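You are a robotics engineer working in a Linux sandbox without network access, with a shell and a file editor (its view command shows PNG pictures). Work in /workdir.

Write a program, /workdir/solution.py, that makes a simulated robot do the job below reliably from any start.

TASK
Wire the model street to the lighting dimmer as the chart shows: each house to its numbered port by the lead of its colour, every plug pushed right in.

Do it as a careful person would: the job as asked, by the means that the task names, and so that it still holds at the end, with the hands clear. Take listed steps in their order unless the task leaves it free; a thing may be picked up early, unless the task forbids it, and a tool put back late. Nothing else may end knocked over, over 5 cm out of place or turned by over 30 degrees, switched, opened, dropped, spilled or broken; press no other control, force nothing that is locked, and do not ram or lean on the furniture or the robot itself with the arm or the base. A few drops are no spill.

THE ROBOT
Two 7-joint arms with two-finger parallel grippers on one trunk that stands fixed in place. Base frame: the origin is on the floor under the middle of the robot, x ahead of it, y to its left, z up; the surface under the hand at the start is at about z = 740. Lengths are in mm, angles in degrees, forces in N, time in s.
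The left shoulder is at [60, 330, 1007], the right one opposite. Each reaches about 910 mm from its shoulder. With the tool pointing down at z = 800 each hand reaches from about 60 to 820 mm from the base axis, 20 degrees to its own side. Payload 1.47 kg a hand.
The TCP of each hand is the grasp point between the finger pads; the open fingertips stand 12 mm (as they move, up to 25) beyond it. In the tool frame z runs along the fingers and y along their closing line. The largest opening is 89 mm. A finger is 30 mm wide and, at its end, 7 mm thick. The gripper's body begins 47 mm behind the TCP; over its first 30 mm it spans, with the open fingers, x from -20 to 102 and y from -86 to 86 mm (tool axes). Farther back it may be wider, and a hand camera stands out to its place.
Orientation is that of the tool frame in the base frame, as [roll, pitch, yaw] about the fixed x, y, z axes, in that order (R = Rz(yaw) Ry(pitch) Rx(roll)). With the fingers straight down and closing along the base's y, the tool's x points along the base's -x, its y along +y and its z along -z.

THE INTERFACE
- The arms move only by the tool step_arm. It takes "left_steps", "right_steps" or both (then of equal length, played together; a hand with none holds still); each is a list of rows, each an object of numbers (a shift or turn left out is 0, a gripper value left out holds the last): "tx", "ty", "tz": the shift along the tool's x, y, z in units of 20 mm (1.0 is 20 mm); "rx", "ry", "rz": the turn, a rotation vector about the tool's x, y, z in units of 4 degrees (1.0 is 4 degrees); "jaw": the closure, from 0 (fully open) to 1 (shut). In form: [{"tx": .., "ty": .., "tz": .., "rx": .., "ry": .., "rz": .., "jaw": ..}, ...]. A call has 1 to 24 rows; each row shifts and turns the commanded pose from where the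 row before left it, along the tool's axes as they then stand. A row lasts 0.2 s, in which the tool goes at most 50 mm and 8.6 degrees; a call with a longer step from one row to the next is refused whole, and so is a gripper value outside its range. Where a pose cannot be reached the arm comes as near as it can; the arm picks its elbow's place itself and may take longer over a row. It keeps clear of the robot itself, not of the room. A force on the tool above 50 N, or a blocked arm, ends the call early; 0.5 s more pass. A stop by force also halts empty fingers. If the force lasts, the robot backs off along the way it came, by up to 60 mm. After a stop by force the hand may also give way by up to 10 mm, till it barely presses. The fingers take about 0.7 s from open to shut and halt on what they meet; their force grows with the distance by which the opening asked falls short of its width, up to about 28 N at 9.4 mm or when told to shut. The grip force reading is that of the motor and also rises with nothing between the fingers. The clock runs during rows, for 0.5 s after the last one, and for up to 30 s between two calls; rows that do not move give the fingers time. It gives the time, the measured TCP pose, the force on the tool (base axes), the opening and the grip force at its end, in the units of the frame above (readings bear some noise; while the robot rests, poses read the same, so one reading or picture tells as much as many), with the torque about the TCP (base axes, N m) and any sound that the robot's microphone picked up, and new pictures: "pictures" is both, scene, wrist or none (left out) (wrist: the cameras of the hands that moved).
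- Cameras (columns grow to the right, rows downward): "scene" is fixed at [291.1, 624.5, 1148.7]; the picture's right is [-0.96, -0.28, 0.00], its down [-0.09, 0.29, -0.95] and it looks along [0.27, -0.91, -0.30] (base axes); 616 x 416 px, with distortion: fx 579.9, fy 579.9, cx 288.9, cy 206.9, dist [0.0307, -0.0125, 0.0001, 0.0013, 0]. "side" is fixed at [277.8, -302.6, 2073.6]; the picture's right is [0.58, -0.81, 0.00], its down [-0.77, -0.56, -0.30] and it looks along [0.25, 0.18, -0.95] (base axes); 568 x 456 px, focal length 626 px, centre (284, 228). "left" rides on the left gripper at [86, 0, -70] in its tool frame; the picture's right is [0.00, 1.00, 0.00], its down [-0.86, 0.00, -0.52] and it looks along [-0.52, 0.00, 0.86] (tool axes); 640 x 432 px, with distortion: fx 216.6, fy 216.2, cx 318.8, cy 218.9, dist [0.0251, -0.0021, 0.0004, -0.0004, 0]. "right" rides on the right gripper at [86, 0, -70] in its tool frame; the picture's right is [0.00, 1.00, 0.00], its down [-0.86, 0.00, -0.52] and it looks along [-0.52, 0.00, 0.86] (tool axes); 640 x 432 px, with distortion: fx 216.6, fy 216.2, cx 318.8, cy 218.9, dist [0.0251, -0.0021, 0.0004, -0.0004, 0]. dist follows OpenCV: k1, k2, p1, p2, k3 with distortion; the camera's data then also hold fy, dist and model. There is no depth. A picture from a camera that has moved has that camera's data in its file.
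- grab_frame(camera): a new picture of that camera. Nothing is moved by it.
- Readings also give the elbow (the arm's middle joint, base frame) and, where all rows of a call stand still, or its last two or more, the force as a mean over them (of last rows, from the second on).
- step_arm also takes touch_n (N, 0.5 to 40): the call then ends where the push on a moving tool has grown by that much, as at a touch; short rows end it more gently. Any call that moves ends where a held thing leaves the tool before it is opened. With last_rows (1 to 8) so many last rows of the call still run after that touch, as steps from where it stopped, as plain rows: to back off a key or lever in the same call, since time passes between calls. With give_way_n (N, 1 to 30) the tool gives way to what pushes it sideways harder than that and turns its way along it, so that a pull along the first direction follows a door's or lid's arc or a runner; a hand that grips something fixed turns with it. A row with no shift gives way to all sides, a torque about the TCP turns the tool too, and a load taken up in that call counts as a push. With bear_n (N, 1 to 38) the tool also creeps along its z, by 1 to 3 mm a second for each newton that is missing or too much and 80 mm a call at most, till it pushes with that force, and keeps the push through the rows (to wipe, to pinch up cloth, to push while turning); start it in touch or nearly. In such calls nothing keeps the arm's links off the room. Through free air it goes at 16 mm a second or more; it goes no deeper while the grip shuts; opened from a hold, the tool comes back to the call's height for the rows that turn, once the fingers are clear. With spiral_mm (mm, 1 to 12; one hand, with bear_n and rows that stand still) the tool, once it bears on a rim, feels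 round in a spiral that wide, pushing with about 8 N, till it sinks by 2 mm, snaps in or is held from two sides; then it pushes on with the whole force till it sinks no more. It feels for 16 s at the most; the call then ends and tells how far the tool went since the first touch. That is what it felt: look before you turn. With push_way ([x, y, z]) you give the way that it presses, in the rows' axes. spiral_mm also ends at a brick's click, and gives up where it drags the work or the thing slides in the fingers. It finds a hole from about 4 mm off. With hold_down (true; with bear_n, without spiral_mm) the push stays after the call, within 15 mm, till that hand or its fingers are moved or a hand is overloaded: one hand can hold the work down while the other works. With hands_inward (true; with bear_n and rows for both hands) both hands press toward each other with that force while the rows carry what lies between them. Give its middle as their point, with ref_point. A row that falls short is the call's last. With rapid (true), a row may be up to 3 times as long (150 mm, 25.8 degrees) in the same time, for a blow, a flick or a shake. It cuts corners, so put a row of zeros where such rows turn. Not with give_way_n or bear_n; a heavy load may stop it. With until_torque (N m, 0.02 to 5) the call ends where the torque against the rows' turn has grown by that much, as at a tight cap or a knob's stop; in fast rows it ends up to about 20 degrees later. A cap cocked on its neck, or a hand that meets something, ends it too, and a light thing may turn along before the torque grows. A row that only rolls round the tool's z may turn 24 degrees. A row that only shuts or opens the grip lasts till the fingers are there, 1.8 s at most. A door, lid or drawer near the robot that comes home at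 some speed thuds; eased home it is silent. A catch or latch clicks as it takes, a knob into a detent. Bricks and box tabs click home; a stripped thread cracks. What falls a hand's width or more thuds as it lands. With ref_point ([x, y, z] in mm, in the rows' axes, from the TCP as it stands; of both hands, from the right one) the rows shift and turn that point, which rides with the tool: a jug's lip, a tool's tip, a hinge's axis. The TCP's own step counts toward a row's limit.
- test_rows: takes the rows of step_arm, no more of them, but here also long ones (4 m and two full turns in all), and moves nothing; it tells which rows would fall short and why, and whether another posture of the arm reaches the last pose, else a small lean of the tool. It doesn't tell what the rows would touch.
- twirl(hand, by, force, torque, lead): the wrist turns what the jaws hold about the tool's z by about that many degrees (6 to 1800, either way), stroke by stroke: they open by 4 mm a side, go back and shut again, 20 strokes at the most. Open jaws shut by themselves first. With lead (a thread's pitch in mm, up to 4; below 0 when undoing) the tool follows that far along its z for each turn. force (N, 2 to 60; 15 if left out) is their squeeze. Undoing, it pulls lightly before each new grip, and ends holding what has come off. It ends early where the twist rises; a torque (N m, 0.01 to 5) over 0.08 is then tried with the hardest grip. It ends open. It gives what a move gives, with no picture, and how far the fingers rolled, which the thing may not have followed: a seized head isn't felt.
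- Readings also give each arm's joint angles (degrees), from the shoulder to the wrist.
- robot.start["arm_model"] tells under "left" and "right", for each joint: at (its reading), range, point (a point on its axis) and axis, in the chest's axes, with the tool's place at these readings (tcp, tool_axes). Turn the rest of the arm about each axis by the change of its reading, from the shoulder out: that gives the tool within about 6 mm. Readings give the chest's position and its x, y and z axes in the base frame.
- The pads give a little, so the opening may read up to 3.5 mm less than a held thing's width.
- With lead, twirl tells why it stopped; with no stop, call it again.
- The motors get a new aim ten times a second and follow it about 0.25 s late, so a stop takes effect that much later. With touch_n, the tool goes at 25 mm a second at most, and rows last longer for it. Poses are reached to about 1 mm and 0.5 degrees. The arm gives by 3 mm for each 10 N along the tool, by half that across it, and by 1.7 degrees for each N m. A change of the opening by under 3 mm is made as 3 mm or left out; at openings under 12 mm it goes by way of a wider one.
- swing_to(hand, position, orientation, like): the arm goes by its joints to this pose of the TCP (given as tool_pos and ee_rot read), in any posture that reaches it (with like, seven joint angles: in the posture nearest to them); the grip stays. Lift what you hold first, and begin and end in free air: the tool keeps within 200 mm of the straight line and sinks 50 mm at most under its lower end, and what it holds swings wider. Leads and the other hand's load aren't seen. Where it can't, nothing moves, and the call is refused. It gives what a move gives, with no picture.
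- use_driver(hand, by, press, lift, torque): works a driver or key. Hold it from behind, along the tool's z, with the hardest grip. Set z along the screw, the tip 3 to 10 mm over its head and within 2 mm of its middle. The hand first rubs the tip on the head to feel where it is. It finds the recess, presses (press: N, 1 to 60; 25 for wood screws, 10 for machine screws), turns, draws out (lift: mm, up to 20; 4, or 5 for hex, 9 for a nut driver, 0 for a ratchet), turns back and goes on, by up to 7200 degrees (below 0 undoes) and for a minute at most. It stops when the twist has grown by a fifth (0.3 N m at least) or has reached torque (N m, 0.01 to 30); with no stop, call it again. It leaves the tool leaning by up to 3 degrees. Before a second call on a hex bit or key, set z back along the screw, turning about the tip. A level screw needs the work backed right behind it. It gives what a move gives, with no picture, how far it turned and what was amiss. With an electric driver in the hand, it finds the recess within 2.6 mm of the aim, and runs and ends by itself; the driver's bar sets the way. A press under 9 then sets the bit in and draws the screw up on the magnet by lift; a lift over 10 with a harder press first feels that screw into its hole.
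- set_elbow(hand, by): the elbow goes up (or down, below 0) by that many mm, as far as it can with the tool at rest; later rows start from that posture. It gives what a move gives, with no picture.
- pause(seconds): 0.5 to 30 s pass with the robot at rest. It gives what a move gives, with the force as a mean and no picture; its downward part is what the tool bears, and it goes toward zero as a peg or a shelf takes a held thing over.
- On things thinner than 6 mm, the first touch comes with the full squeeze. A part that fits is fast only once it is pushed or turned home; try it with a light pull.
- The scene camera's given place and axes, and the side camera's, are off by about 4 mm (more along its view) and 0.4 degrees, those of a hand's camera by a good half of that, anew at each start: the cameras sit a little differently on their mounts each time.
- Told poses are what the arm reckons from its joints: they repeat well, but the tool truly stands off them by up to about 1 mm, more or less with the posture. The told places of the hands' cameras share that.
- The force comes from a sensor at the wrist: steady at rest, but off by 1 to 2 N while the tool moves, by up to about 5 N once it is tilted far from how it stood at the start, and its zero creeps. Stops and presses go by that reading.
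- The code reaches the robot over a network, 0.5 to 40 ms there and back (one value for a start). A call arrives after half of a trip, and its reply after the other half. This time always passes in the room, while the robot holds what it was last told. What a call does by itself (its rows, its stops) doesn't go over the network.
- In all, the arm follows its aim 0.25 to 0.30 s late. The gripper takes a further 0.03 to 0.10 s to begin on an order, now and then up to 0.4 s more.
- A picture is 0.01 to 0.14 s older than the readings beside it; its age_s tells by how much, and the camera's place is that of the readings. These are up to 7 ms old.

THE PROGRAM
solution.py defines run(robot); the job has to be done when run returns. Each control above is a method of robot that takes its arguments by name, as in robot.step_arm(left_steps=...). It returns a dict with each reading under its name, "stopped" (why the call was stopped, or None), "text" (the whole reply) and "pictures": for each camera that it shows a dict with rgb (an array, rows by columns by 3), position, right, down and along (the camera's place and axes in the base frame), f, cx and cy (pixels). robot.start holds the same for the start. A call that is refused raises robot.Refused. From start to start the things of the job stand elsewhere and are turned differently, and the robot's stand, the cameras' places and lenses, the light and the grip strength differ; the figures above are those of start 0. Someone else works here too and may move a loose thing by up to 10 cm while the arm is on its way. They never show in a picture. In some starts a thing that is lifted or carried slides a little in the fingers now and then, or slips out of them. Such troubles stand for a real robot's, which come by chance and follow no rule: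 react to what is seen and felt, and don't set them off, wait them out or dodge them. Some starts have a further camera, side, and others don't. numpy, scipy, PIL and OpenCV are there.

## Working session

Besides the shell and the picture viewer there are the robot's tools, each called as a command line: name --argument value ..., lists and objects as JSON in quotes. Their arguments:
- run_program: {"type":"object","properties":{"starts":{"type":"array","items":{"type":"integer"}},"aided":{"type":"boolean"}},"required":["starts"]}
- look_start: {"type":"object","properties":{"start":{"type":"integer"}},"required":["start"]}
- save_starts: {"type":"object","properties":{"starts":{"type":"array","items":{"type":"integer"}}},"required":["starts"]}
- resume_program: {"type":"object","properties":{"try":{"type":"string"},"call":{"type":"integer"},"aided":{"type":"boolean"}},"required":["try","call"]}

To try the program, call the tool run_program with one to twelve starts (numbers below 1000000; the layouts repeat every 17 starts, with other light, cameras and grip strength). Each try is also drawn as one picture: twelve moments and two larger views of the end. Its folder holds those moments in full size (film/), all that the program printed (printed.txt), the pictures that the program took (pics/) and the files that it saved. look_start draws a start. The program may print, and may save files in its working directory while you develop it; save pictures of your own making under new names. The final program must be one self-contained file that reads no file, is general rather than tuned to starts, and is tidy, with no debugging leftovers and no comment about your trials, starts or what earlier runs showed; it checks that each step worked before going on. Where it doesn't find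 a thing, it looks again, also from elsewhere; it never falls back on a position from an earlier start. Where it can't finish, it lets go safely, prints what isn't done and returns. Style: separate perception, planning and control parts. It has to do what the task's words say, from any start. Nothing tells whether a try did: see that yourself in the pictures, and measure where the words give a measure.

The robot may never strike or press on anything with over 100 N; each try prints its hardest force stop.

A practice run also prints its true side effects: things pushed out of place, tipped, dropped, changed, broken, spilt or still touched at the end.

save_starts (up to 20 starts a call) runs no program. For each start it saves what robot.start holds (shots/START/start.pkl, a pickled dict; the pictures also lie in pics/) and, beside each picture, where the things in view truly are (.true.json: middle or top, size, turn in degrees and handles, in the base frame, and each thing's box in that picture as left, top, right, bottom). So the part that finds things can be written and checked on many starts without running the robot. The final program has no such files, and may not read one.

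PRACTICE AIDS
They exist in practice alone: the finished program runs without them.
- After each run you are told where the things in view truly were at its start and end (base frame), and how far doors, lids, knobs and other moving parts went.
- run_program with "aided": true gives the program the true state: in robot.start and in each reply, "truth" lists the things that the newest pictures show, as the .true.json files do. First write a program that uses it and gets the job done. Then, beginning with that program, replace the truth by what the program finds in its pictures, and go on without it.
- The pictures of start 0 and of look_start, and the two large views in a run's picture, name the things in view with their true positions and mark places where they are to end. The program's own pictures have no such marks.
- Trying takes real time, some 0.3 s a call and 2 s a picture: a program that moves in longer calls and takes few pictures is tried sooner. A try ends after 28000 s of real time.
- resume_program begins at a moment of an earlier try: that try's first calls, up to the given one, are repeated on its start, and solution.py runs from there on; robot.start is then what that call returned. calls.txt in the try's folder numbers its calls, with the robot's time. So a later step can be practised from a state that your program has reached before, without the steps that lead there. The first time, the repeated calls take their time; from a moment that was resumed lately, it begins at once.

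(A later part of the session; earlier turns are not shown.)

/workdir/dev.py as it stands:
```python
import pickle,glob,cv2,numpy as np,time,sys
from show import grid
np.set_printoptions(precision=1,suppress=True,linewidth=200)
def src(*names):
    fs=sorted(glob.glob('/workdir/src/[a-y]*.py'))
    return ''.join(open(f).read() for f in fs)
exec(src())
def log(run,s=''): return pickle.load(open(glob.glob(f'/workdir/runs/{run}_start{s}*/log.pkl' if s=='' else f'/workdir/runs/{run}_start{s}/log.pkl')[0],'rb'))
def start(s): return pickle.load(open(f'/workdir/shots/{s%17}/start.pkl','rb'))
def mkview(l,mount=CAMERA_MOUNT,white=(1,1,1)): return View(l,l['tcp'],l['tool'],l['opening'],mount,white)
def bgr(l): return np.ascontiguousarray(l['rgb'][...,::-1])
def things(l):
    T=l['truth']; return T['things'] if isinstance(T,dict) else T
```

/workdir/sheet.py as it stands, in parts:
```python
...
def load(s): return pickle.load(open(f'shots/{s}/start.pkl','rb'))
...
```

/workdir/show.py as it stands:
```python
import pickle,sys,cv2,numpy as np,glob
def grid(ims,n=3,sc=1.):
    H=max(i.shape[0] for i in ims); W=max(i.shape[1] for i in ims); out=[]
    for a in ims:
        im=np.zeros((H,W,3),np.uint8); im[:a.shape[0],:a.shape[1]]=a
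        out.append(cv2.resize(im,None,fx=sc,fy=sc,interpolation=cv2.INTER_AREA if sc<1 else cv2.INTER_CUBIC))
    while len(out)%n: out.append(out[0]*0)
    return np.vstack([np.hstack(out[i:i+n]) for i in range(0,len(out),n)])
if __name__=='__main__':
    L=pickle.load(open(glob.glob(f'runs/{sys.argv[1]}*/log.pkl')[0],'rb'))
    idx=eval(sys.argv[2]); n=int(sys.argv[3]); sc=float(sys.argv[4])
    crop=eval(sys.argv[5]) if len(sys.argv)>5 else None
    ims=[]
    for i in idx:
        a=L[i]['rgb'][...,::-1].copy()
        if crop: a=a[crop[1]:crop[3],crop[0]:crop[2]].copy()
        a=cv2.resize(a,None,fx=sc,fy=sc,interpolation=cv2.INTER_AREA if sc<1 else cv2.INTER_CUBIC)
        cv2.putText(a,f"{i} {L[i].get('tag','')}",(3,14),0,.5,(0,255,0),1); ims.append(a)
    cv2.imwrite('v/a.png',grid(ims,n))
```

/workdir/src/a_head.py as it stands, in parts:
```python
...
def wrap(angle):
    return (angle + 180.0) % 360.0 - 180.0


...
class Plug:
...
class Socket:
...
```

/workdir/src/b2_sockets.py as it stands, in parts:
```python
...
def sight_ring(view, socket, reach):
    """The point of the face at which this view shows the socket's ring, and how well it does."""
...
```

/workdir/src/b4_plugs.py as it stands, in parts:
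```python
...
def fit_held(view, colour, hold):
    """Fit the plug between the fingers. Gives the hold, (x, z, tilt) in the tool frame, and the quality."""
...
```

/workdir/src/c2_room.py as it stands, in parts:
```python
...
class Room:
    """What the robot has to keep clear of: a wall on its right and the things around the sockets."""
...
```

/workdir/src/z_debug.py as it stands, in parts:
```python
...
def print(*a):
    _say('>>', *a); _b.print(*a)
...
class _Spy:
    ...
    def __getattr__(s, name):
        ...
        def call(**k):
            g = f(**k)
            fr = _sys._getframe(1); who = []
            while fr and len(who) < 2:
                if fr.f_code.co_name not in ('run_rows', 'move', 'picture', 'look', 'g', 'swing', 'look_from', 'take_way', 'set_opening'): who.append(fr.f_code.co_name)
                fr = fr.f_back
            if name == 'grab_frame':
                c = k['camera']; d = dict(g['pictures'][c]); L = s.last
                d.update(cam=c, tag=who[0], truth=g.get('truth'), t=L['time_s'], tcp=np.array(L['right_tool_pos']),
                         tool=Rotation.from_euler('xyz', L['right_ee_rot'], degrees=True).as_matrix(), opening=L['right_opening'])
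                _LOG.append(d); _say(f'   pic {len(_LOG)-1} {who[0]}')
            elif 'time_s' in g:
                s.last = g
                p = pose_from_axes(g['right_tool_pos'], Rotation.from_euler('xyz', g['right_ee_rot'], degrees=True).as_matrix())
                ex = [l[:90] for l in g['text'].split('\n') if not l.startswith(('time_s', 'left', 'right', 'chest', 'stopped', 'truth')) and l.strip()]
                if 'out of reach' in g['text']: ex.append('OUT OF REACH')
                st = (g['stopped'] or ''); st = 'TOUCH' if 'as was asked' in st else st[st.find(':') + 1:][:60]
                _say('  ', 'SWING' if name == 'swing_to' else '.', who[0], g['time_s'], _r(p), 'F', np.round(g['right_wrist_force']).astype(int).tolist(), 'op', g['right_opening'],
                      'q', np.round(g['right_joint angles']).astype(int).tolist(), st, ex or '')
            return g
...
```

run_program --starts '[0,13]' --aided true

```text
start 0: the program ran to its end; ended at 457 s after 162 calls; force stops 0; side effects: none; picture: runs/011_start0/film.png
truly, at the start (base frame, mm): red lead middle [512.0, 50.0, 742.0]; red jack plug middle [488.0, -77.0, 746.0], turned 159.0 degrees; red jack plug middle [446.0, -60.0, 746.0], turned 159.0 degrees; yellow lead middle [581.0, -378.0, 743.0]; yellow jack plug middle [605.0, -251.0, 746.0], turned -21.0 degrees; yellow jack plug middle [648.0, -268.0, 746.0], turned -21.0 degrees; green lead middle [608.0, -46.0, 742.0]; green jack plug middle [635.0, -173.0, 746.0], turned -178.0 degrees; green jack plug middle [590.0, -174.0, 746.0], turned -178.0 degrees; blue lead middle [546.0, -273.0, 742.0]; blue jack plug middle [482.0, -161.0, 746.0], turned 20.0 degrees; blue jack plug middle [525.0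, -146.0, 746.0], turned 20.0 degrees; flat card box inner wall middle [573.0, 194.0, 741.0], turned to 0.0 degrees (shut 90.0, open 0.0); flat card box left front ear middle [467.0, 248.0, 741.0], turned to -0.0 degrees (shut 90.0, open 0.0); flat card box wall top middle [573.0, 221.0, 741.0], turned to -0.0 degrees (shut 90.0, open 0.0); flat card box front wall middle [573.0, 249.0, 741.0], turned to -0.0 degrees (shut 90.0, open 0.0)
truly, at the end (base frame, mm): red lead middle [512.0, 50.0, 742.0]; red jack plug middle [488.0, -77.0, 746.0], turned 159.0 degrees; red jack plug middle [446.0, -60.0, 746.0], turned 159.0 degrees; yellow lead middle [581.0, -378.0, 743.0]; yellow jack plug middle [605.0, -251.0, 746.0], turned -21.0 degrees; yellow jack plug middle [648.0, -268.0, 746.0], turned -21.0 degrees; green lead middle [608.0, -46.0, 742.0]; green jack plug middle [635.0, -173.0, 746.0], turned -178.0 degrees; green jack plug middle [590.0, -174.0, 746.0], turned -178.0 degrees; blue lead middle [546.0, -273.0, 742.0]; blue jack plug middle [482.0, -161.0, 746.0], turned 20.0 degrees; blue jack plug middle [525.0, -146.0, 746.0], turned 20.0 degrees; flat card box left side middle [467.0, 350.0, 741.0], turned to -0.0 degrees (shut 90.0, open 0.0); flat card box left back ear middle [467.0, 451.0, 741.0], turned to 0.0 degrees (shut 90.0, open 0.0); wiring chart middle [904.0, -117.0, 873.0], turned -80.0 degrees; flat card box left front ear middle [467.0, 248.0, 741.0], turned to -0.0 degrees (shut 90.0, open 0.0)
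truly, parts that move: flat card box inner wall turns from 90 (shut) to 0 (open) degrees: 0 at the start, 0 to 0 on the way, 0 at the end; flat card box left front ear turns from 90 (shut) to 0 (open) degrees: -0 at the start, -0 to -0 on the way, -0 at the end; flat card box wall top turns from 90 (shut) to 0 (open) degrees: -0 at the start, -0 to -0 on the way, -0 at the end; flat card box front wall turns from 90 (shut) to 0 (open) degrees: -0 at the start, -0 to -0 on the way, -0 at the end; flat card box left side turns from 90 (shut) to 0 (open) degrees: -0 at the start, -0 to -0 on the way, -0 at the end; flat card box left back ear turns from 90 (shut) to 0 (open) degrees: 0 at the start, 0 to 0 on the way, 0 at the end; flat card box right front ear turns from 90 (shut) to 0 (open) degrees: -0 at the start, -0 to -0 on the way, -0 at the end
Trying again: the yellow plug needs another grasp.
Trying again: the yellow plug needs another grasp.
Trying again: the yellow plug needs another grasp.
Trying again: the yellow plug needs another grasp.
Trying again: the yellow plug needs another grasp.
Trying again: the yellow plug needs another grasp.
Trying again: the yellow plug needs another grasp.
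Trying again: the yellow plug needs another grasp.
Trying again: the yellow plug needs another grasp.
Trying again: the yellow plug needs another grasp.
Trying again: the yellow plug needs another grasp.
Trying again: the yellow plug needs another grasp.
Trying again: the yellow plug needs another grasp.
Trying again: the yellow plug needs another grasp.
Trying again: the yellow plug needs another grasp.
Trying again: the yellow plug needs another grasp.
Not done: the red lead's plug in its house.
Not done: the red lead's plug in its port.
Not done: the yellow lead's plug in its house.
Not done: the yellow lead's plug in its port.
Not done: the green lead's plug in its house.
Not done: the green lead's plug in its port.
Not done: the blue lead's plug in its house.
Not done: the blue lead's plug in its port.

start 13: the program ran to its end; ended at 449 s after 216 calls; force stops 1, the hardest at 53 N; side effects: none; picture: runs/011_start13/film.png
truly, at the start (base frame, mm): red lead middle [467.0, 107.0, 742.0]; red jack plug middle [505.0, -17.0, 746.0], turned -173.0 degrees; red jack plug middle [459.0, -22.0, 746.0], turned -173.0 degrees; yellow lead middle [622.0, -296.0, 742.0]; yellow jack plug middle [617.0, -167.0, 746.0], turned -7.0 degrees; yellow jack plug middle [661.0, -173.0, 746.0], turned -7.0 degrees; green lead middle [597.0, 56.0, 742.0]; green jack plug middle [622.0, -74.0, 746.0], turned 169.0 degrees; green jack plug middle [578.0, -66.0, 746.0], turned 169.0 degrees; blue lead middle [397.0, -361.0, 728.0]; blue jack plug middle [432.0, -238.0, 746.0], turned -32.0 degrees; blue jack plug middle [473.0, -263.0, 746.0], turned -32.0 degrees; flat card box left front ear middle [467.0, 248.0, 741.0], turned to -0.0 degrees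 (shut 90.0, open 0.0); flat card box inner wall middle [573.0, 194.0, 741.0], turned to 0.0 degrees (shut 90.0, open 0.0); flat card box wall top middle [573.0, 221.0, 741.0], turned to -0.0 degrees (shut 90.0, open 0.0)
truly, at the end (base frame, mm): red lead middle [560.0, -90.0, 759.0]; red jack plug middle [657.0, 66.0, 774.0], turned -90.0 degrees; red jack plug middle [657.0, -246.0, 774.0], turned -90.0 degrees; yellow lead middle [569.0, -95.0, 754.0]; yellow jack plug middle [657.0, 6.0, 774.0], turned -90.0 degrees; yellow jack plug middle [657.0, -196.0, 774.0], turned -90.0 degrees; green lead middle [586.0, -208.0, 755.0]; green jack plug middle [657.0, -54.0, 774.0], turned -90.0 degrees; green jack plug middle [657.0, -346.0, 774.0], turned -90.0 degrees; blue lead middle [557.0, -206.0, 756.0]; blue jack plug middle [657.0, -114.0, 774.0], turned -90.0 degrees; blue jack plug middle [657.0, -296.0, 774.0], turned -90.0 degrees; flat card box left side middle [467.0, 350.0, 741.0], turned to -0.0 degrees (shut 90.0, open 0.0); flat card box left back ear middle [467.0, 451.0, 741.0], turned to -0.0 degrees (shut 90.0, open 0.0); flat card box left front ear middle [467.0, 248.0, 741.0], turned to 0.0 degrees (shut 90.0, open 0.0); flat card box middle [573.0, 350.0, 742.0], turned 0.0 degrees
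truly, parts that move: flat card box left front ear turns from 90 (shut) to 0 (open) degrees: -0 at the start, -0 to -0 on the way, 0 at the end; flat card box inner wall turns from 90 (shut) to 0 (open) degrees: 0 at the start, 0 to 0 on the way, 0 at the end; flat card box wall top turns from 90 (shut) to 0 (open) degrees: -0 at the start, -0 to -0 on the way, 0 at the end; flat card box left side turns from 90 (shut) to 0 (open) degrees: -0 at the start, -0 to -0 on the way, -0 at the end; flat card box left back ear turns from 90 (shut) to 0 (open) degrees: 0 at the start, 0 to 0 on the way, -0 at the end; flat card box front wall turns from 90 (shut) to 0 (open) degrees: -0 at the start, -0 to -0 on the way, -0 at the end; flat card box right front ear turns from 90 (shut) to 0 (open) degrees: -0 at the start, -0 to -0 on the way, 0 at the end
Trying again: the plug did not snap in.
```

```bash
cd /workdir; ls runs/011_start13; sed -n 1,42p runs/011_start0/trace.txt | cut -c1-260
```

```text
calls.txt
film
film.png
job.pkl
log.pkl
pics
printed.txt
solution.py
trace.txt
   . park_other_hand 2.2 [410.4, -329.7, 1035.9, 0.0, -0.0, -0.0] F [0, 0, 0] op 88.7 q [-52, -35, 40, 129, 22, 80, 159]  
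   SWING travel 9.0 [540.1, -170.3, 959.4, -0.1, 11.9, -0.0] F [0, 0, 0] op 88.7 q [4, 0, 16, 122, -5, 47, -157]  
   pic 0 find_sockets
   . travel 10.4 [539.7, -169.6, 905.2, 0.2, 29.9, -0.1] F [-1, -1, 1] op 88.7 q [2, -1, 16, 140, -35, 15, -130]  
   pic 1 find_sockets
# refine_row [[666.5, 63.4, 774.3], [666.1, 3.9, 774.3], [665.7, -55.6, 774.3], [665.3, -115.0, 774.3]]
# refine_row [[664.7, -196.1, 774.2], [664.5, -245.4, 774.2], [664.2, -294.6, 774.2], [663.9, -343.8, 774.2]]
   . travel 15.7 [609.9, -25.3, 855.1, -0.5, 28.2, 0.0] F [-1, -1, 0] op 88.7 q [14, 27, 18, 109, -50, 29, -110]  
   pic 2 read_wiring
   SWING travel 21.3 [608.1, -269.5, 854.1, -0.1, 27.8, -0.2] F [-1, -1, 0] op 88.7 q [76, 35, -67, 127, 70, 24, 138]  
   pic 3 read_wiring
# refine_row [[669.3, 66.2, 772.5], [669.0, 6.1, 772.5], [668.6, -54.0, 772.5], [668.3, -114.2, 772.5]]
# refine_row [[668.0, -196.0, 772.4], [667.7, -245.9, 772.4], [667.3, -295.8, 772.4], [667.0, -345.7, 772.4]]
   . rise 23.7 [590.0, -269.5, 849.6, -0.5, 0.3, -0.0] F [0, 0, 0] op 88.7 q [64, 43, -69, 109, 46, 62, 157]  
   . rise 24.8 [588.6, -269.4, 945.4, -0.0, 0.1, 0.1] F [0, 0, 0] op 88.7 q [69, 37, -78, 102, 38, 73, 161]  
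   . travel 26.8 [678.4, -139.8, 1047.0, -0.2, 41.6, 0.3] F [-1, -2, 1] op 88.7 q [90, 41, -85, 107, 52, 32, 167]  
   pic 4 read_wiring
   SWING travel 34.5 [540.3, -140.0, 950.1, -0.2, 0.1, 0.2] F [0, 0, 0] op 88.7 q [-6, 11, 30, 108, -6, 62, -154]  
   pic 5 survey
# survey [[red[445.6, -59.1, 746.0] h-111 q1.00, red[488.0, -75.5, 746.0] h-111 q1.00, yellow[601.9, -251.0, 746.0] h68 q0.96, yellow[644.7, -268.3, 746.0] h66 q0.90, green[587.6, -173.2, 746.0] h-88 q1.00, green[632.4, -171.6, 746.0] h-87 q1.00, blue[481.2, -
# choose_plug [yellow[644.7, -268.3, 746.0] h66 q0.90, G[632.1, -276.9, 767.8, 65.9, 0.0, -20.0] o18 w12 touch firm c3.3]
   SWING go_to_plug 42.7 [602.6, -271.1, 944.9, 66.1, 0.1, 0.2] F [0, 0, 0] op 88.7 q [57, 28, -62, 100, 26, 68, 102]  
   . go_to_plug 44.2 [608.8, -266.4, 838.2, 65.7, -0.2, -20.2] F [-1, -1, 0] op 88.7 q [67, 32, -58, 123, 33, 26, 103]  
# go_to_plug [yellow->[669.0, 6.1, 772.5], 0, 293.81]
   pic 6 look_closely
# look_closely [yellow[647.5, -269.0, 746.0] h68 q0.98]
>> Trying again: the yellow plug needs another grasp.
   . rise 45.7 [595.7, -260.8, 850.5, 65.7, 0.1, 0.0] F [0, 0, 0] op 88.7 q [55, 34, -55, 108, 33, 56, 99]  
   . rise 46.8 [596.3, -260.2, 945.5, 65.7, 0.2, -0.1] F [0, 0, 0] op 88.7 q [59, 26, -61, 102, 25, 67, 105]  
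   . travel 52.3 [564.2, -191.5, 946.4, -126.0, 0.5, -0.2] F [0, 0, 0] op 88.7 q [48, 14, -36, 106, 9, 64, -45]  
   . travel 56.6 [540.7, -139.7, 948.9, 0.0, 0.1, -0.3] F [0, 0, 0] op 88.7 q [38, 10, -18, 108, 3, 62, -161]  
   pic 7 survey
# survey [[red[487.8, -75.5, 746.0] h-111 q1.00, red[445.4, -59.0, 746.0] h-111 q0.99, yellow[601.6, -251.1, 746.0] h68 q0.97, yellow[644.7, -268.0, 746.0] h65 q0.90, green[632.3, -172.2, 746.0] h-87 q1.00, green[587.3, -173.1, 746.0] h-88 q1.00, blue[480.9, -
# choose_plug [yellow[644.7, -268.0, 746.0] h65 q0.90, G[632.1, -276.5, 767.8, 65.5, 0.0, -20.0] o18 w12 touch firm c3.3]
   . go_to_plug 64.4 [575.9, -214.6, 946.1, -168.1, 0.1, -0.5] F [1, 0, 0] op 88.7 q [48, 16, -40, 105, 12, 64, -8]  
   . go_to_plug 68.7 [602.6, -270.5, 943.8, 65.6, 0.2, 0.2] F [0, 0, 0] op 88.7 q [57, 28, -61, 100, 26, 68, 103]  
   . go_to_plug 70.2 [608.4, -266.0, 838.9, 65.7, -0.2, -19.9] F [-1, -1, 0] op 88.7 q [67, 33, -59, 123, 34, 27, 102]  
# go_to_plug [yellow->[669.0, 6.1, 772.5], 0, 294.23]
   pic 8 look_closely
# look_closely [yellow[647.3, -268.8, 746.0] h68 q0.98]
>> Trying again: the yellow plug needs another grasp.
   . rise 71.7 [595.6, -260.5, 850.3, 65.5, 0.2, 0.2] F [0, 0, 0] op 88.7 q [55, 33, -55, 108, 33, 56, 100]  
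```

```bash
cd /workdir; grep -v "^# survey\|refine_row" runs/011_start13/trace.txt | sed -n 14,120p | sed 's/, /,/g' | cut -c1-175
```

```text
   SWING travel 36.1 [540.1,-139.8,949.8,0.1,0.1,-0.2] F [0,0,0] op 88.8 q [-6,11,30,108,-6,62,-154]  
   pic 5 survey
# choose_plug [green[620.8,-73.1,746.0] h-99 q1.00,G[618.5,-64.6,766.8,-99.4,0.0,10.0] o24 w12 touch firm c1.0]
   . go_to_plug 42.4 [605.2,-63.7,944.9,-99.5,-0.1,-0.2] F [0,0,0] op 88.8 q [14,29,16,83,-8,70,-50]  
   . go_to_plug 44.0 [604.9,-62.3,841.7,-99.5,-0.2,9.7] F [0,0,0] op 88.8 q [16,30,13,101,-18,43,-41]  
# go_to_plug [green->[669.2,-53.8,772.0],0,99.33]
   pic 6 look_closely
# look_closely [green[621.4,-73.3,746.0] h-101 q0.99]
   . grip 45.5 [604.9,-62.3,841.8,-99.5,-0.2,9.7] F [0,0,0] op 23.9 q [16,30,13,101,-18,43,-41]  
   . grip 47.1 [617.1,-64.1,780.4,-100.5,0.2,10.4] F [0,0,0] op 23.9 q [18,37,10,100,-21,37,-38]  
   . grip 49.5 [619.5,-64.5,767.8,-101.0,-0.2,10.1] F [0,0,1] op 23.9 q [18,39,10,99,-21,36,-38] TOUCH 
   . grip 50.8 [619.9,-65.4,767.0,-101.0,-0.2,10.1] F [0,0,0] op 12.0 q [18,39,10,99,-21,36,-38]  
   . carry 54.2 [603.8,-63.3,829.7,-101.1,0.2,-0.3] F [0,0,0] op 12.0 q [14,36,16,92,-11,55,-46]  
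# pick_up [-7.5,21.2,0.0]
   pic 7 plug_in
   . carry 58.1 [591.4,-53.9,829.9,-0.3,0.3,-0.1] F [0,0,0] op 12.4 q [0,38,35,94,-26,56,-137]  
   . carry 60.6 [616.5,-53.6,792.5,0.2,0.3,-0.1] F [0,0,0] op 12.0 q [2,46,32,88,-28,55,-138]  
   pic 8 plug_in
   . find_hole 61.9 [630.7,-53.8,793.5,0.2,-0.4,0.2] F [0,0,0] op 12.0 q [2,48,32,83,-28,57,-139]  
   . find_hole 63.4 [635.7,-54.0,794.1,0.2,-0.3,0.2] F [0,0,0] op 12.0 q [3,49,32,81,-28,58,-140] TOUCH 
# pin_depth -1.1
   . find_hole 66.6 [644.1,-53.4,796.0,0.1,-2.0,-0.6] F [-1,0,0] op 12.0 q [4,52,31,75,-27,62,-141]  it sank and bears again,or is held from two sides; the com ['the right too
# pin_depth 6.65
# pin_depth 6.65
   . push_home 69.1 [649.5,-53.4,794.9,-0.0,-1.5,-0.7] F [0,1,-1] op 12.0 q [5,52,31,74,-27,62,-141] TOUCH ['heard: snap']
   . plug_in 70.1 [649.6,-53.4,794.9,-0.0,-1.4,-0.7] F [0,0,0] op 25.2 q [5,52,31,74,-27,62,-141]  
   . rise 71.4 [604.2,-52.3,849.8,-0.1,0.1,0.3] F [0,0,0] op 25.2 q [0,39,35,89,-24,60,-138]  
   . rise 72.6 [603.0,-52.1,943.5,0.1,-0.2,-0.2] F [0,0,0] op 88.4 q [0,34,37,81,-21,72,-141]  
   . travel 74.2 [541.1,-140.4,950.6,0.1,0.2,-0.3] F [0,0,0] op 88.8 q [-16,13,41,108,-10,63,-152]  
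   pic 9 survey
# choose_plug [yellow[614.3,-167.9,746.0] h81 q0.94,G[609.5,-175.2,766.8,81.2,0.0,-10.0] o24 w12 touch firm c0.4]
   . go_to_plug 81.9 [578.8,-161.3,948.1,-171.7,-0.0,-0.1] F [0,0,0] op 88.8 q [2,16,18,101,-5,64,14]  
   . go_to_plug 85.7 [602.3,-173.9,946.7,80.9,0.3,-0.1] F [0,0,0] op 88.8 q [12,19,4,96,-1,65,116]  
   . go_to_plug 87.2 [596.2,-173.9,841.2,81.4,-0.1,-9.9] F [0,0,0] op 88.8 q [13,20,4,115,-10,36,123]  
# go_to_plug [yellow->[669.2,6.4,772.0],0,278.73]
   pic 10 look_closely
# look_closely [yellow[616.1,-167.6,746.0] h82 q0.99]
   . grip 88.5 [596.2,-173.9,841.3,81.4,-0.1,-9.9] F [0,0,0] op 24.4 q [13,20,4,115,-10,36,123]  
   . grip 90.1 [609.5,-174.3,779.5,82.2,-0.1,-9.9] F [0,0,0] op 24.4 q [14,29,3,113,-11,29,124]  
   . grip 92.3 [611.1,-175.1,767.7,82.4,-0.1,-9.9] F [0,0,0] op 24.4 q [14,31,2,113,-12,28,123] TOUCH 
   . grip 93.9 [611.0,-175.1,767.0,82.4,-0.0,-9.9] F [0,1,1] op 12.4 q [14,31,2,113,-12,27,123]  
   . carry 97.2 [603.8,-174.0,829.2,82.5,-0.0,-0.1] F [0,0,0] op 12.4 q [11,27,6,104,-4,49,116]  
# pick_up [-8.1,21.4,0.0]
   pic 11 plug_in
   . carry 102.7 [596.6,-62.1,829.6,-105.4,-0.0,-0.1] F [0,0,0] op 12.4 q [-3,40,37,93,-27,57,-32]  
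   . carry 106.3 [592.2,6.3,829.7,-0.4,-0.0,0.1] F [0,0,0] op 12.4 q [-4,53,53,82,-44,67,-124]  
   . carry 108.8 [615.5,6.6,793.6,0.1,-0.1,0.1] F [0,0,0] op 12.4 q [0,59,50,76,-45,66,-126]  
   pic 12 plug_in
   . find_hole 110.0 [630.2,6.4,793.2,0.1,-0.1,-0.0] F [0,0,0] op 12.4 q [1,61,49,71,-45,68,-128]  
   . find_hole 111.4 [633.6,7.4,793.0,0.1,-0.1,0.1] F [0,0,0] op 12.4 q [2,61,49,70,-45,68,-129] TOUCH 
# pin_depth -2.5
   . find_hole 114.8 [643.9,6.8,796.0,0.0,-1.3,-0.7] F [0,2,-1] op 12.4 q [5,63,48,63,-44,72,-131]  it sank and bears again,or is held from two sides; the com ['the right tool
# pin_depth 7.34
# pin_depth 7.34
   . push_home 117.2 [648.4,6.9,795.2,0.2,-1.2,-1.1] F [-3,-1,1] op 12.4 q [6,64,47,61,-44,73,-132] TOUCH ['heard: snap']
   . plug_in 118.2 [648.4,6.8,795.1,0.2,-1.2,-1.1] F [0,0,0] op 24.8 q [6,64,47,61,-44,73,-132]  
   . rise 119.5 [603.5,7.4,850.0,0.3,0.1,0.1] F [0,0,0] op 24.8 q [-2,52,51,78,-41,69,-127]  
   . rise 120.7 [604.5,7.3,944.4,0.2,-0.0,0.2] F [0,0,0] op 88.8 q [0,47,53,69,-36,81,-130]  
   SWING travel 123.1 [540.8,-138.8,950.0,0.3,-0.0,0.1] F [0,0,0] op 88.8 q [5,10,18,108,-4,62,-156]  
   pic 13 survey
# choose_plug [yellow[648.5,-163.1,746.0] h49 q0.88,G[633.9,-167.6,767.8,48.6,0.0,-20.0] o18 w12 touch firm c3.1]
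   SWING go_to_plug 132.0 [603.1,-158.8,944.8,48.6,-0.0,0.2] F [0,0,0] op 88.8 q [68,39,-68,92,37,75,126]  
   . go_to_plug 133.6 [615.6,-150.4,838.1,48.6,-0.1,-20.2] F [-1,0,0] op 88.8 q [80,52,-68,107,41,46,130]  
# go_to_plug [yellow->[668.4,-196.1,772.5],0,-48.77]
   pic 14 look_closely
# look_closely [yellow[650.0,-162.8,746.0] h49 q0.98]
   . grip 135.1 [615.6,-150.4,838.2,48.6,-0.0,-20.2] F [-1,0,0] op 18.5 q [80,52,-68,107,41,46,130]  
   . grip 136.7 [631.3,-164.6,781.5,49.3,-0.1,-20.1] F [-1,1,0] op 18.5 q [73,56,-60,105,46,40,126]  
   . grip 139.0 [635.8,-167.6,768.3,49.3,-0.1,-20.1] F [-1,0,1] op 18.5 q [71,58,-58,104,46,38,126] TOUCH 
   . grip 140.4 [635.7,-167.8,767.9,49.3,-0.1,-20.2] F [-1,0,2] op 12.4 q [71,58,-58,104,46,38,126]  
   . carry 144.1 [604.3,-158.2,829.4,49.4,-0.0,0.2] F [0,0,0] op 12.4 q [64,45,-58,100,44,61,121]  
# pick_up [-13.2,23.2,0.0]
   pic 15 plug_in
   . carry 146.8 [590.1,-196.3,829.3,0.0,0.2,0.2] F [0,0,0] op 12.4 q [69,48,-67,106,51,63,162]  
   . carry 149.1 [610.0,-195.8,795.9,-0.4,0.1,0.1] F [0,0,0] op 12.0 q [64,52,-62,101,54,61,162]  
   pic 16 plug_in
   . find_hole 150.3 [624.2,-196.4,795.7,-0.0,-0.4,0.0] F [0,0,0] op 12.4 q [60,54,-61,97,53,63,162]  
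   . find_hole 152.1 [630.5,-196.3,796.3,-0.0,-0.4,0.0] F [0,0,0] op 12.4 q [59,55,-61,95,53,64,163] TOUCH 
# pin_depth 0.14
   . find_hole 155.1 [638.5,-195.5,797.2,-0.1,-1.4,-0.5] F [0,0,0] op 12.4 q [57,56,-60,92,52,66,164]  it sank and bears again,or is held from two sides; the com ['the right t
# pin_depth 7.72
# pin_depth 7.72
   . push_home 157.3 [641.6,-195.7,795.1,-0.3,-1.8,-0.2] F [3,0,-2] op 12.4 q [56,56,-59,90,52,66,164] TOUCH 
# pin_depth 10.66
   . push_home 162.7 [652.0,-195.8,791.7,-0.3,-0.9,-0.1] F [-33,-1,8] op 12.0 q [54,57,-58,88,52,66,165]  
   . push_home 164.9 [653.0,-195.6,791.3,-0.2,-0.2,-0.2] F [-6,0,4] op 12.4 q [55,57,-58,89,52,65,164]  the force on the tool passed its limit at 53 N (the reading ['stops so 
   . plug_in 167.3 [614.1,-195.5,790.6,-0.1,-0.2,-0.2] F [0,0,0] op 12.0 q [62,52,-60,100,52,60,163]  ['stops so far: 1,the hardest at 53 N']
# free_spot [584.1,-165.5,740.0]
   . lay_down 170.3 [583.6,-165.4,780.1,-0.1,-0.2,-0.2] F [0,0,0] op 12.0 q [68,50,-60,106,52,57,165]  ['stops so far: 1,the hardest at 53 N']
   . lay_down 172.5 [584.6,-165.5,765.5,-0.1,0.2,-0.0] F [0,0,1] op 12.0 q [68,52,-59,106,55,56,164] TOUCH ['stops so far: 1,the hardest at 53 N']
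   . lay_down 173.5 [584.5,-165.6,765.5,-0.1,0.2,-0.0] F [0,0,0] op 23.9 q [68,52,-59,106,55,56,164]  ['stops so far: 1,the hardest at 53 N']
>> Trying again: the plug did not snap in.
   . rise 174.5 [584.1,-165.4,850.3,-0.1,-0.1,0.4] F [0,0,0] op 23.9 q [72,44,-67,104,46,64,168]  ['stops so far: 1,the hardest at 53 N']
   . rise 175.8 [584.7,-165.6,944.9,-0.1,-0.1,-0.1] F [0,0,0] op 88.8 q [75,39,-75,98,39,75,172]  ['stops so far: 1,the hardest at 53 N']
   SWING travel 183.0 [540.6,-139.3,950.4,-0.1,0.1,-0.1] F [0,0,0] op 88.8 q [-3,11,27,108,-6,62,-154]  ['stops so far: 1,the hardest at 53 N']
   pic 17 survey
# choose_plug [yellow[582.8,-167.3,746.0] h-4 q0.96,G[574.8,-166.8,764.9,-3.6,0.0,0.0] o24 w12 touch firm c0.0]
   . go_to_plug 186.2 [575.1,-167.0,944.6,-3.5,-0.0,-0.1] F [0,0,0] op 88.8 q [-8,16,29,102,-9,64,-153]  ['stops so far: 1,the hardest at 53 N']
   . go_to_plug 187.7 [574.4,-166.0,839.7,-3.4,-0.1,0.4] F [0,0,0] op 88.8 q [-7,24,26,110,-14,49,-150]  ['stops so far: 1,the hardest at 53 N']
# go_to_plug [yellow->[668.4,-196.1,772.5],0,3.41]
   pic 18 look_closely
# look_closely [yellow[583.0,-166.9,746.0] h-4 q0.98]
   . grip 189.2 [573.7,-166.2,839.7,-3.4,-0.1,0.4] F [0,0,0] op 23.5 q [-7,24,27,110,-14,49,-150]  ['stops so far: 1,the hardest at 53 N']
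   . grip 190.8 [575.6,-167.0,779.2,-3.9,0.2,-0.0] F [0,0,0] op 23.5 q [-5,31,24,111,-18,41,-146]  ['stops so far: 1,the hardest at 53 N']
   . grip 193.3 [574.8,-166.7,765.4,-3.9,-0.3,-0.2] F [0,0,1] op 23.5 q [-4,33,23,111,-19,40,-146] TOUCH ['stops so far: 1,the hardest at 53 N']
   . grip 194.7 [574.8,-166.6,765.4,-3.9,-0.3,-0.2] F [0,0,0] op 12.4 q [-4,33,23,111,-19,40,-146]  ['stops so far: 1,the hardest at 53 N']
   . carry 198.0 [575.2,-166.3,829.6,-3.9,0.2,-0.0] F [0,0,0] op 12.4 q [-6,25,26,110,-15,48,-148]  ['stops so far: 1,the hardest at 53 N']
```

```bash
cd /workdir; sed -i "s/if not l.startswith(('time_s', 'left', 'right', 'chest', 'stopped', 'truth'))/if not l.startswith(('time_s', 'left', 'right', 'chest', 'stopped', 'truth', 'stops so far'))/" src/z_debug.py
cat > tr.sh <<'E'
#!/bin/sh
# tr.sh run start pattern
grep -E "$3" /workdir/runs/$1_start$2/trace.txt | sed -E "s/, /,/g; s/ q \[[^]]*\]//; s/\['stops so far[^]]*\]//; s/it sank and bears again[^[]*/SANK /; s/^ +//" | cut -c1-${4:-150}
E
chmod +x tr.sh; ./tr.sh 011 13 "find_hole|push_home|pick_up|>>|go_to_plug \[|cpu" | sed -n 28,100p
```

```text
# go_to_plug [green->[667.9,-346.0,772.5],0,-277.22]
# pick_up [-8.1,23.8,0.0]
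. find_hole 249.2 [628.9,-345.9,796.5,-0.4,0.3,-0.0] F [0,0,0] op 12.4  
. find_hole 251.6 [643.0,-345.3,797.4,-0.3,-0.3,0.0] F [0,0,0] op 12.4 TOUCH 
. push_home 254.3 [649.5,-345.5,796.8,0.0,-0.6,0.2] F [1,-1,-1] op 12.4 TOUCH ['heard: snap','stops so far: 1,the hardest at 53 N']
# go_to_plug [red->[669.2,66.7,772.0],10,83.29]
# pick_up [-8.1,19.6,0.0]
. find_hole 291.0 [630.4,63.1,791.0,0.3,-0.3,10.1] F [0,0,0] op 12.4  
. find_hole 292.5 [634.3,63.5,790.3,0.3,-0.5,10.0] F [-1,0,-1] op 12.4 TOUCH 
. find_hole 295.7 [643.2,63.0,793.7,0.5,-1.0,8.7] F [-1,0,-1] op 12.4  SANK ['the right tool went since the first touch: [9.1,-0.9,2.9]','stops so far
. push_home 298.1 [648.4,63.4,793.1,0.2,-0.9,8.6] F [-3,-2,1] op 12.4 TOUCH ['heard: snap','stops so far: 1,the hardest at 53 N']
# go_to_plug [blue->[668.1,-296.0,772.5],10,-58.99]
# pick_up [-8.0,19.3,0.0]
. find_hole 333.2 [629.2,-298.8,791.8,-0.1,-0.2,10.2] F [0,0,-1] op 12.0  
. find_hole 334.9 [636.1,-299.3,792.4,-0.1,-0.1,10.2] F [0,0,-1] op 12.0 TOUCH 
. find_hole 338.2 [643.6,-298.9,793.6,0.1,-1.3,10.2] F [0,0,-2] op 12.0  SANK ['the right tool went since the first touch: [7.5,0.3,1.2]','stops so fa
. push_home 340.7 [649.1,-299.0,792.4,0.2,-0.2,10.1] F [-3,-1,0] op 12.0 TOUCH ['heard: snap','stops so far: 1,the hardest at 53 N']
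# go_to_plug [red->[668.2,-246.1,772.5],-10,83.17]
# pick_up [-7.8,19.3,0.0]
. find_hole 383.5 [629.4,-242.3,791.6,-0.2,-0.0,-10.2] F [0,0,0] op 12.4  
. find_hole 385.4 [636.6,-242.3,792.0,-0.2,-0.0,-10.2] F [-1,0,0] op 12.4 TOUCH 
. find_hole 388.2 [644.4,-242.0,793.9,-0.4,-1.9,-10.0] F [-2,0,0] op 12.4  SANK ['the right tool went since the first touch: [7.8,0.3,1.7]','stops so 
. push_home 390.8 [649.7,-241.8,792.7,-0.1,-1.0,-10.6] F [0,0,-1] op 12.0 TOUCH ['heard: snap','stops so far: 1,the hardest at 53 N']
# go_to_plug [blue->[669.2,-114.0,772.0],0,300.38]
# pick_up [-8.6,19.0,0.0]
. find_hole 428.2 [630.0,-114.3,791.3,0.0,-0.3,-0.2] F [0,0,0] op 12.0  
. find_hole 429.8 [633.8,-114.2,791.5,0.0,-0.3,-0.2] F [0,0,-1] op 12.0 TOUCH 
. find_hole 433.7 [648.1,-113.6,794.2,0.3,-1.8,-0.6] F [-2,0,0] op 12.0  SANK ['the right tool went since the first touch: [14.1,0.7,2.6]','heard: sna
. push_home 435.8 [648.9,-113.3,793.2,0.3,-1.5,-0.7] F [0,1,-2] op 12.0 TOUCH 
cpu 22.3
```

View /workdir/runs/011_start13/film.png

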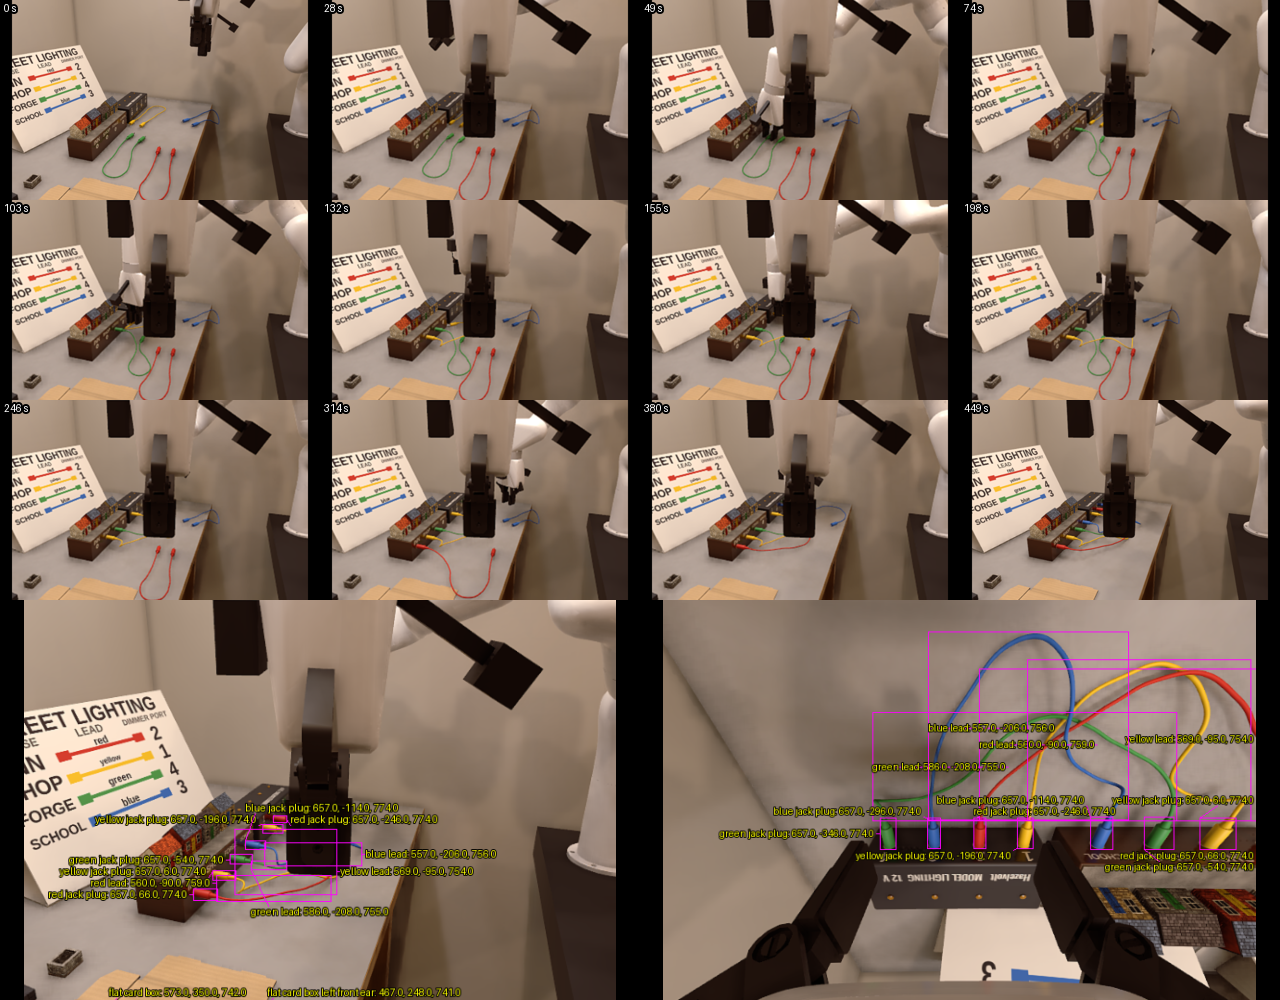

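```bash
cd /workdir; cat >> dev.py <<'E'
class Run:
    def __init__(s,run,st):
        s.L=log(run,st); j=pickle.load(open(f'/workdir/runs/{run}_start{st}/job.pkl','rb')); s.mount,s.white=j['mount'],j['white']
        s.rows=[[Socket(c,h) for c,h in r] for r in j['rows']]; s.room=Room(j['wall'],s.rows); s.conn=j['conn']
    def view(s,i): return mkview(s.L[i],s.mount,s.white)
    def tagged(s,*t): return [i for i,l in enumerate(s.L) if l['tag'] in t]
    def plugs(s,i):
        return [Plug(t['name'].split()[0],np.array(t['centre']),wrap(t['yaw']+90),90-t['tilt']) for t in things(s.L[i]) if 'plug' in t['name']]
    def held(s,i):
        l=s.L[i]; return min(s.plugs(i),key=lambda p:np.linalg.norm(p.centre-l['tcp']))
    def crop(s,i,box=(270,110,370,290),z=3,gain=1.0,label=''):
        im=bgr(s.L[i])[box[1]:box[3],box[0]:box[2]]; im=np.clip(cv2.resize(im,None,fx=z,fy=z,interpolation=cv2.INTER_CUBIC)*gain,0,255).astype(np.uint8)
        im=np.ascontiguousarray(im[::-1,::-1]); cv2.putText(im,f'{i} {label}',(3,14),0,.5,(255,255,255),1); return im
def sheet(ims,n,name='a'):
    ims=list(ims)+[0*ims[0]]*(-len(ims)%n); cv2.imwrite(f'/workdir/v/{name}.png',np.vstack([np.hstack(ims[i:i+n]) for i in range(0,len(ims),n)]))
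E
cat > t.py <<'E'
from dev import *
R=Run('011',13); I=R.tagged('plug_in')
sheet([R.crop(i,(292,215,348,345),3,2.0) for i in I[::2]+I[1::2]],9)
for i in I:
    p=R.held(i); l=R.L[i]; print(i,p.colour,(p.centre-l['tcp'])@l['tool'],p.tilt)
E
python3 t.py
```

```text
7 green [-8.8  0.  20.7] -1
8 green [-8.4 -0.4 20.5] 0
11 yellow [-9.1  0.  21.2] 0
12 yellow [-9.5 -0.7 21.6] 0
15 yellow [-13.4  -0.   23.4] -1
16 yellow [-14.   -0.1  22.9] -1
19 yellow [-9.8 -0.  19.6] -1
20 yellow [-10.2  -0.2  19.6] 0
23 green [-8.7 -0.1 23.8] 0
24 green [-8.3 -0.7 23.6] 0
27 red [-9.2  0.1 19.2] -1
28 red [-8.8 -0.2 19.2] -1
31 blue [-8.5 -0.1 19. ] 1
32 blue [-8.7 -0.8 19. ] 0
35 red [-9.  -0.  19.2] 0
36 red [-7.5 -0.3 18.9] 0
39 blue [-8.9 -0.1 19.2] 0
40 blue [-9.5 -0.2 19. ] 0
```

View /workdir/v/a.png

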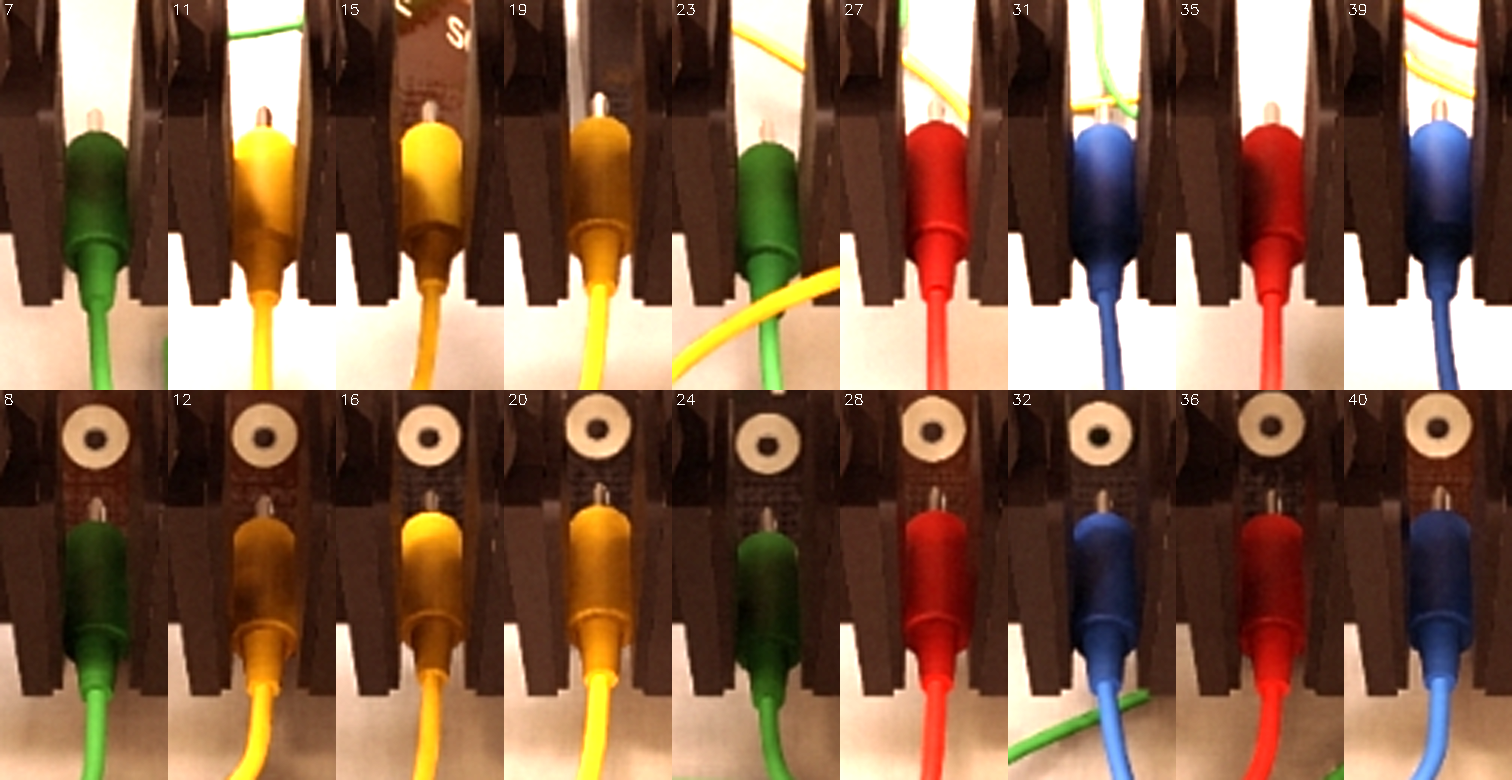

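```bash
cd /workdir; cat > t.py <<'E'
from dev import *
R=Run('011',13); I=R.tagged('plug_in'); print(R.mount,R.white)
ims=[]
for i in I:
    p=R.held(i); l=R.L[i]; v=R.view(i); h=(p.centre-l['tcp'])@l['tool']
    hold,q=fit_held(v,p.colour,np.array([h[0]+1,h[2],0]))
    s=''
    if i in I[1::2]:
        so=min(R.room.sockets,key=lambda s:abs(s.centre[1]-p.centre[1])); c=v.clear; v.clear=c*0+1
        pt,m=sight_ring(v,so,6); s=f'{so.centre} ring {pt} {m:.2f}'; v.clear=c
    print(i,p.colour,h,hold,round(q,2),s)
    hsv=cv2.cvtColor(v.rgb,cv2.COLOR_RGB2HSV)[215:345,292:348]
    im=cv2.cvtColor(np.dstack([hsv[...,0],np.ones_like(hsv[...,0]),np.clip((hsv[...,1]-.3)/.6,0,1)]),cv2.COLOR_HSV2BGR)
    ims.append(cv2.resize((im*255).astype(np.uint8),None,fx=3,fy=3,interpolation=0)[::-1,::-1])
sheet(ims[::2]+ims[1::2],9)
E
python3 t.py
```

```text
[ 82.6   1.9 -64.5] [176.2 148.5 132.3]
7 green [-8.8  0.  20.7] [-7.9 21.9 -1.4] 0.8 
8 green [-8.4 -0.4 20.5] [-8.8 23.2 -0.2] 0.78 [669.2 -53.8 772. ] ring [669.2 -53.6 771.8] 0.98
11 yellow [-9.1  0.  21.2] [-11.1  23.1   2.7] 0.59 
12 yellow [-9.5 -0.7 21.6] [-10.8  24.9   2.8] 0.33 [669.2   6.4 772. ] ring [669.2   6.2 772.3] 0.97
15 yellow [-13.4  -0.   23.4] [-15.7  24.7  -0.3] 0.55 
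16 yellow [-14.   -0.1  22.9] [-15.5  25.2   4.1] 0.37 [ 668.4 -196.1  772.5] ring [ 668.4 -195.9  771.8] 0.98
19 yellow [-9.8 -0.  19.6] [-11.8  21.4   3.8] 0.51 
20 yellow [-10.2  -0.2  19.6] [-11.1  21.2   7.7] 0.6 [ 668.4 -196.1  772.5] ring [ 668.4 -195.6  772.3] 0.97
23 green [-8.7 -0.1 23.8] [-7.6 24.6  8.1] 0.84 
24 green [-8.3 -0.7 23.6] [-10.4  26.5   3.2] 0.63 [ 667.9 -346.   772.5] ring [ 667.9 -345.5  772.5] 0.98
27 red [-9.2  0.1 19.2] [-7.6 19.1  3.7] 0.99 
28 red [-8.8 -0.2 19.2] [-8.  19.   9.1] 0.85 [669.2  66.7 772. ] ring [669.2  66.7 771.8] 0.97
31 blue [-8.5 -0.1 19. ] [-9.3 20.3 -0.9] 0.97 
32 blue [-8.7 -0.8 19. ] [-8.4 20.   1.9] 0.93 [ 668.1 -296.   772.5] ring [ 668.1 -295.3  772.3] 0.98
35 red [-9.  -0.  19.2] [-7.5 19.5  4. ] 0.99 
36 red [-7.5 -0.3 18.9] [-6.4 18.3 12. ] 0.73 [ 668.2 -246.1  772.5] ring [ 668.2 -245.6  772.8] 0.97
39 blue [-8.9 -0.1 19.2] [-10.1  20.3  -1.5] 0.96 
40 blue [-9.5 -0.2 19. ] [-9.6 20.8  1.1] 0.99 [ 669.2 -114.   772. ] ring [ 669.2 -113.5  772. ] 0.98
```

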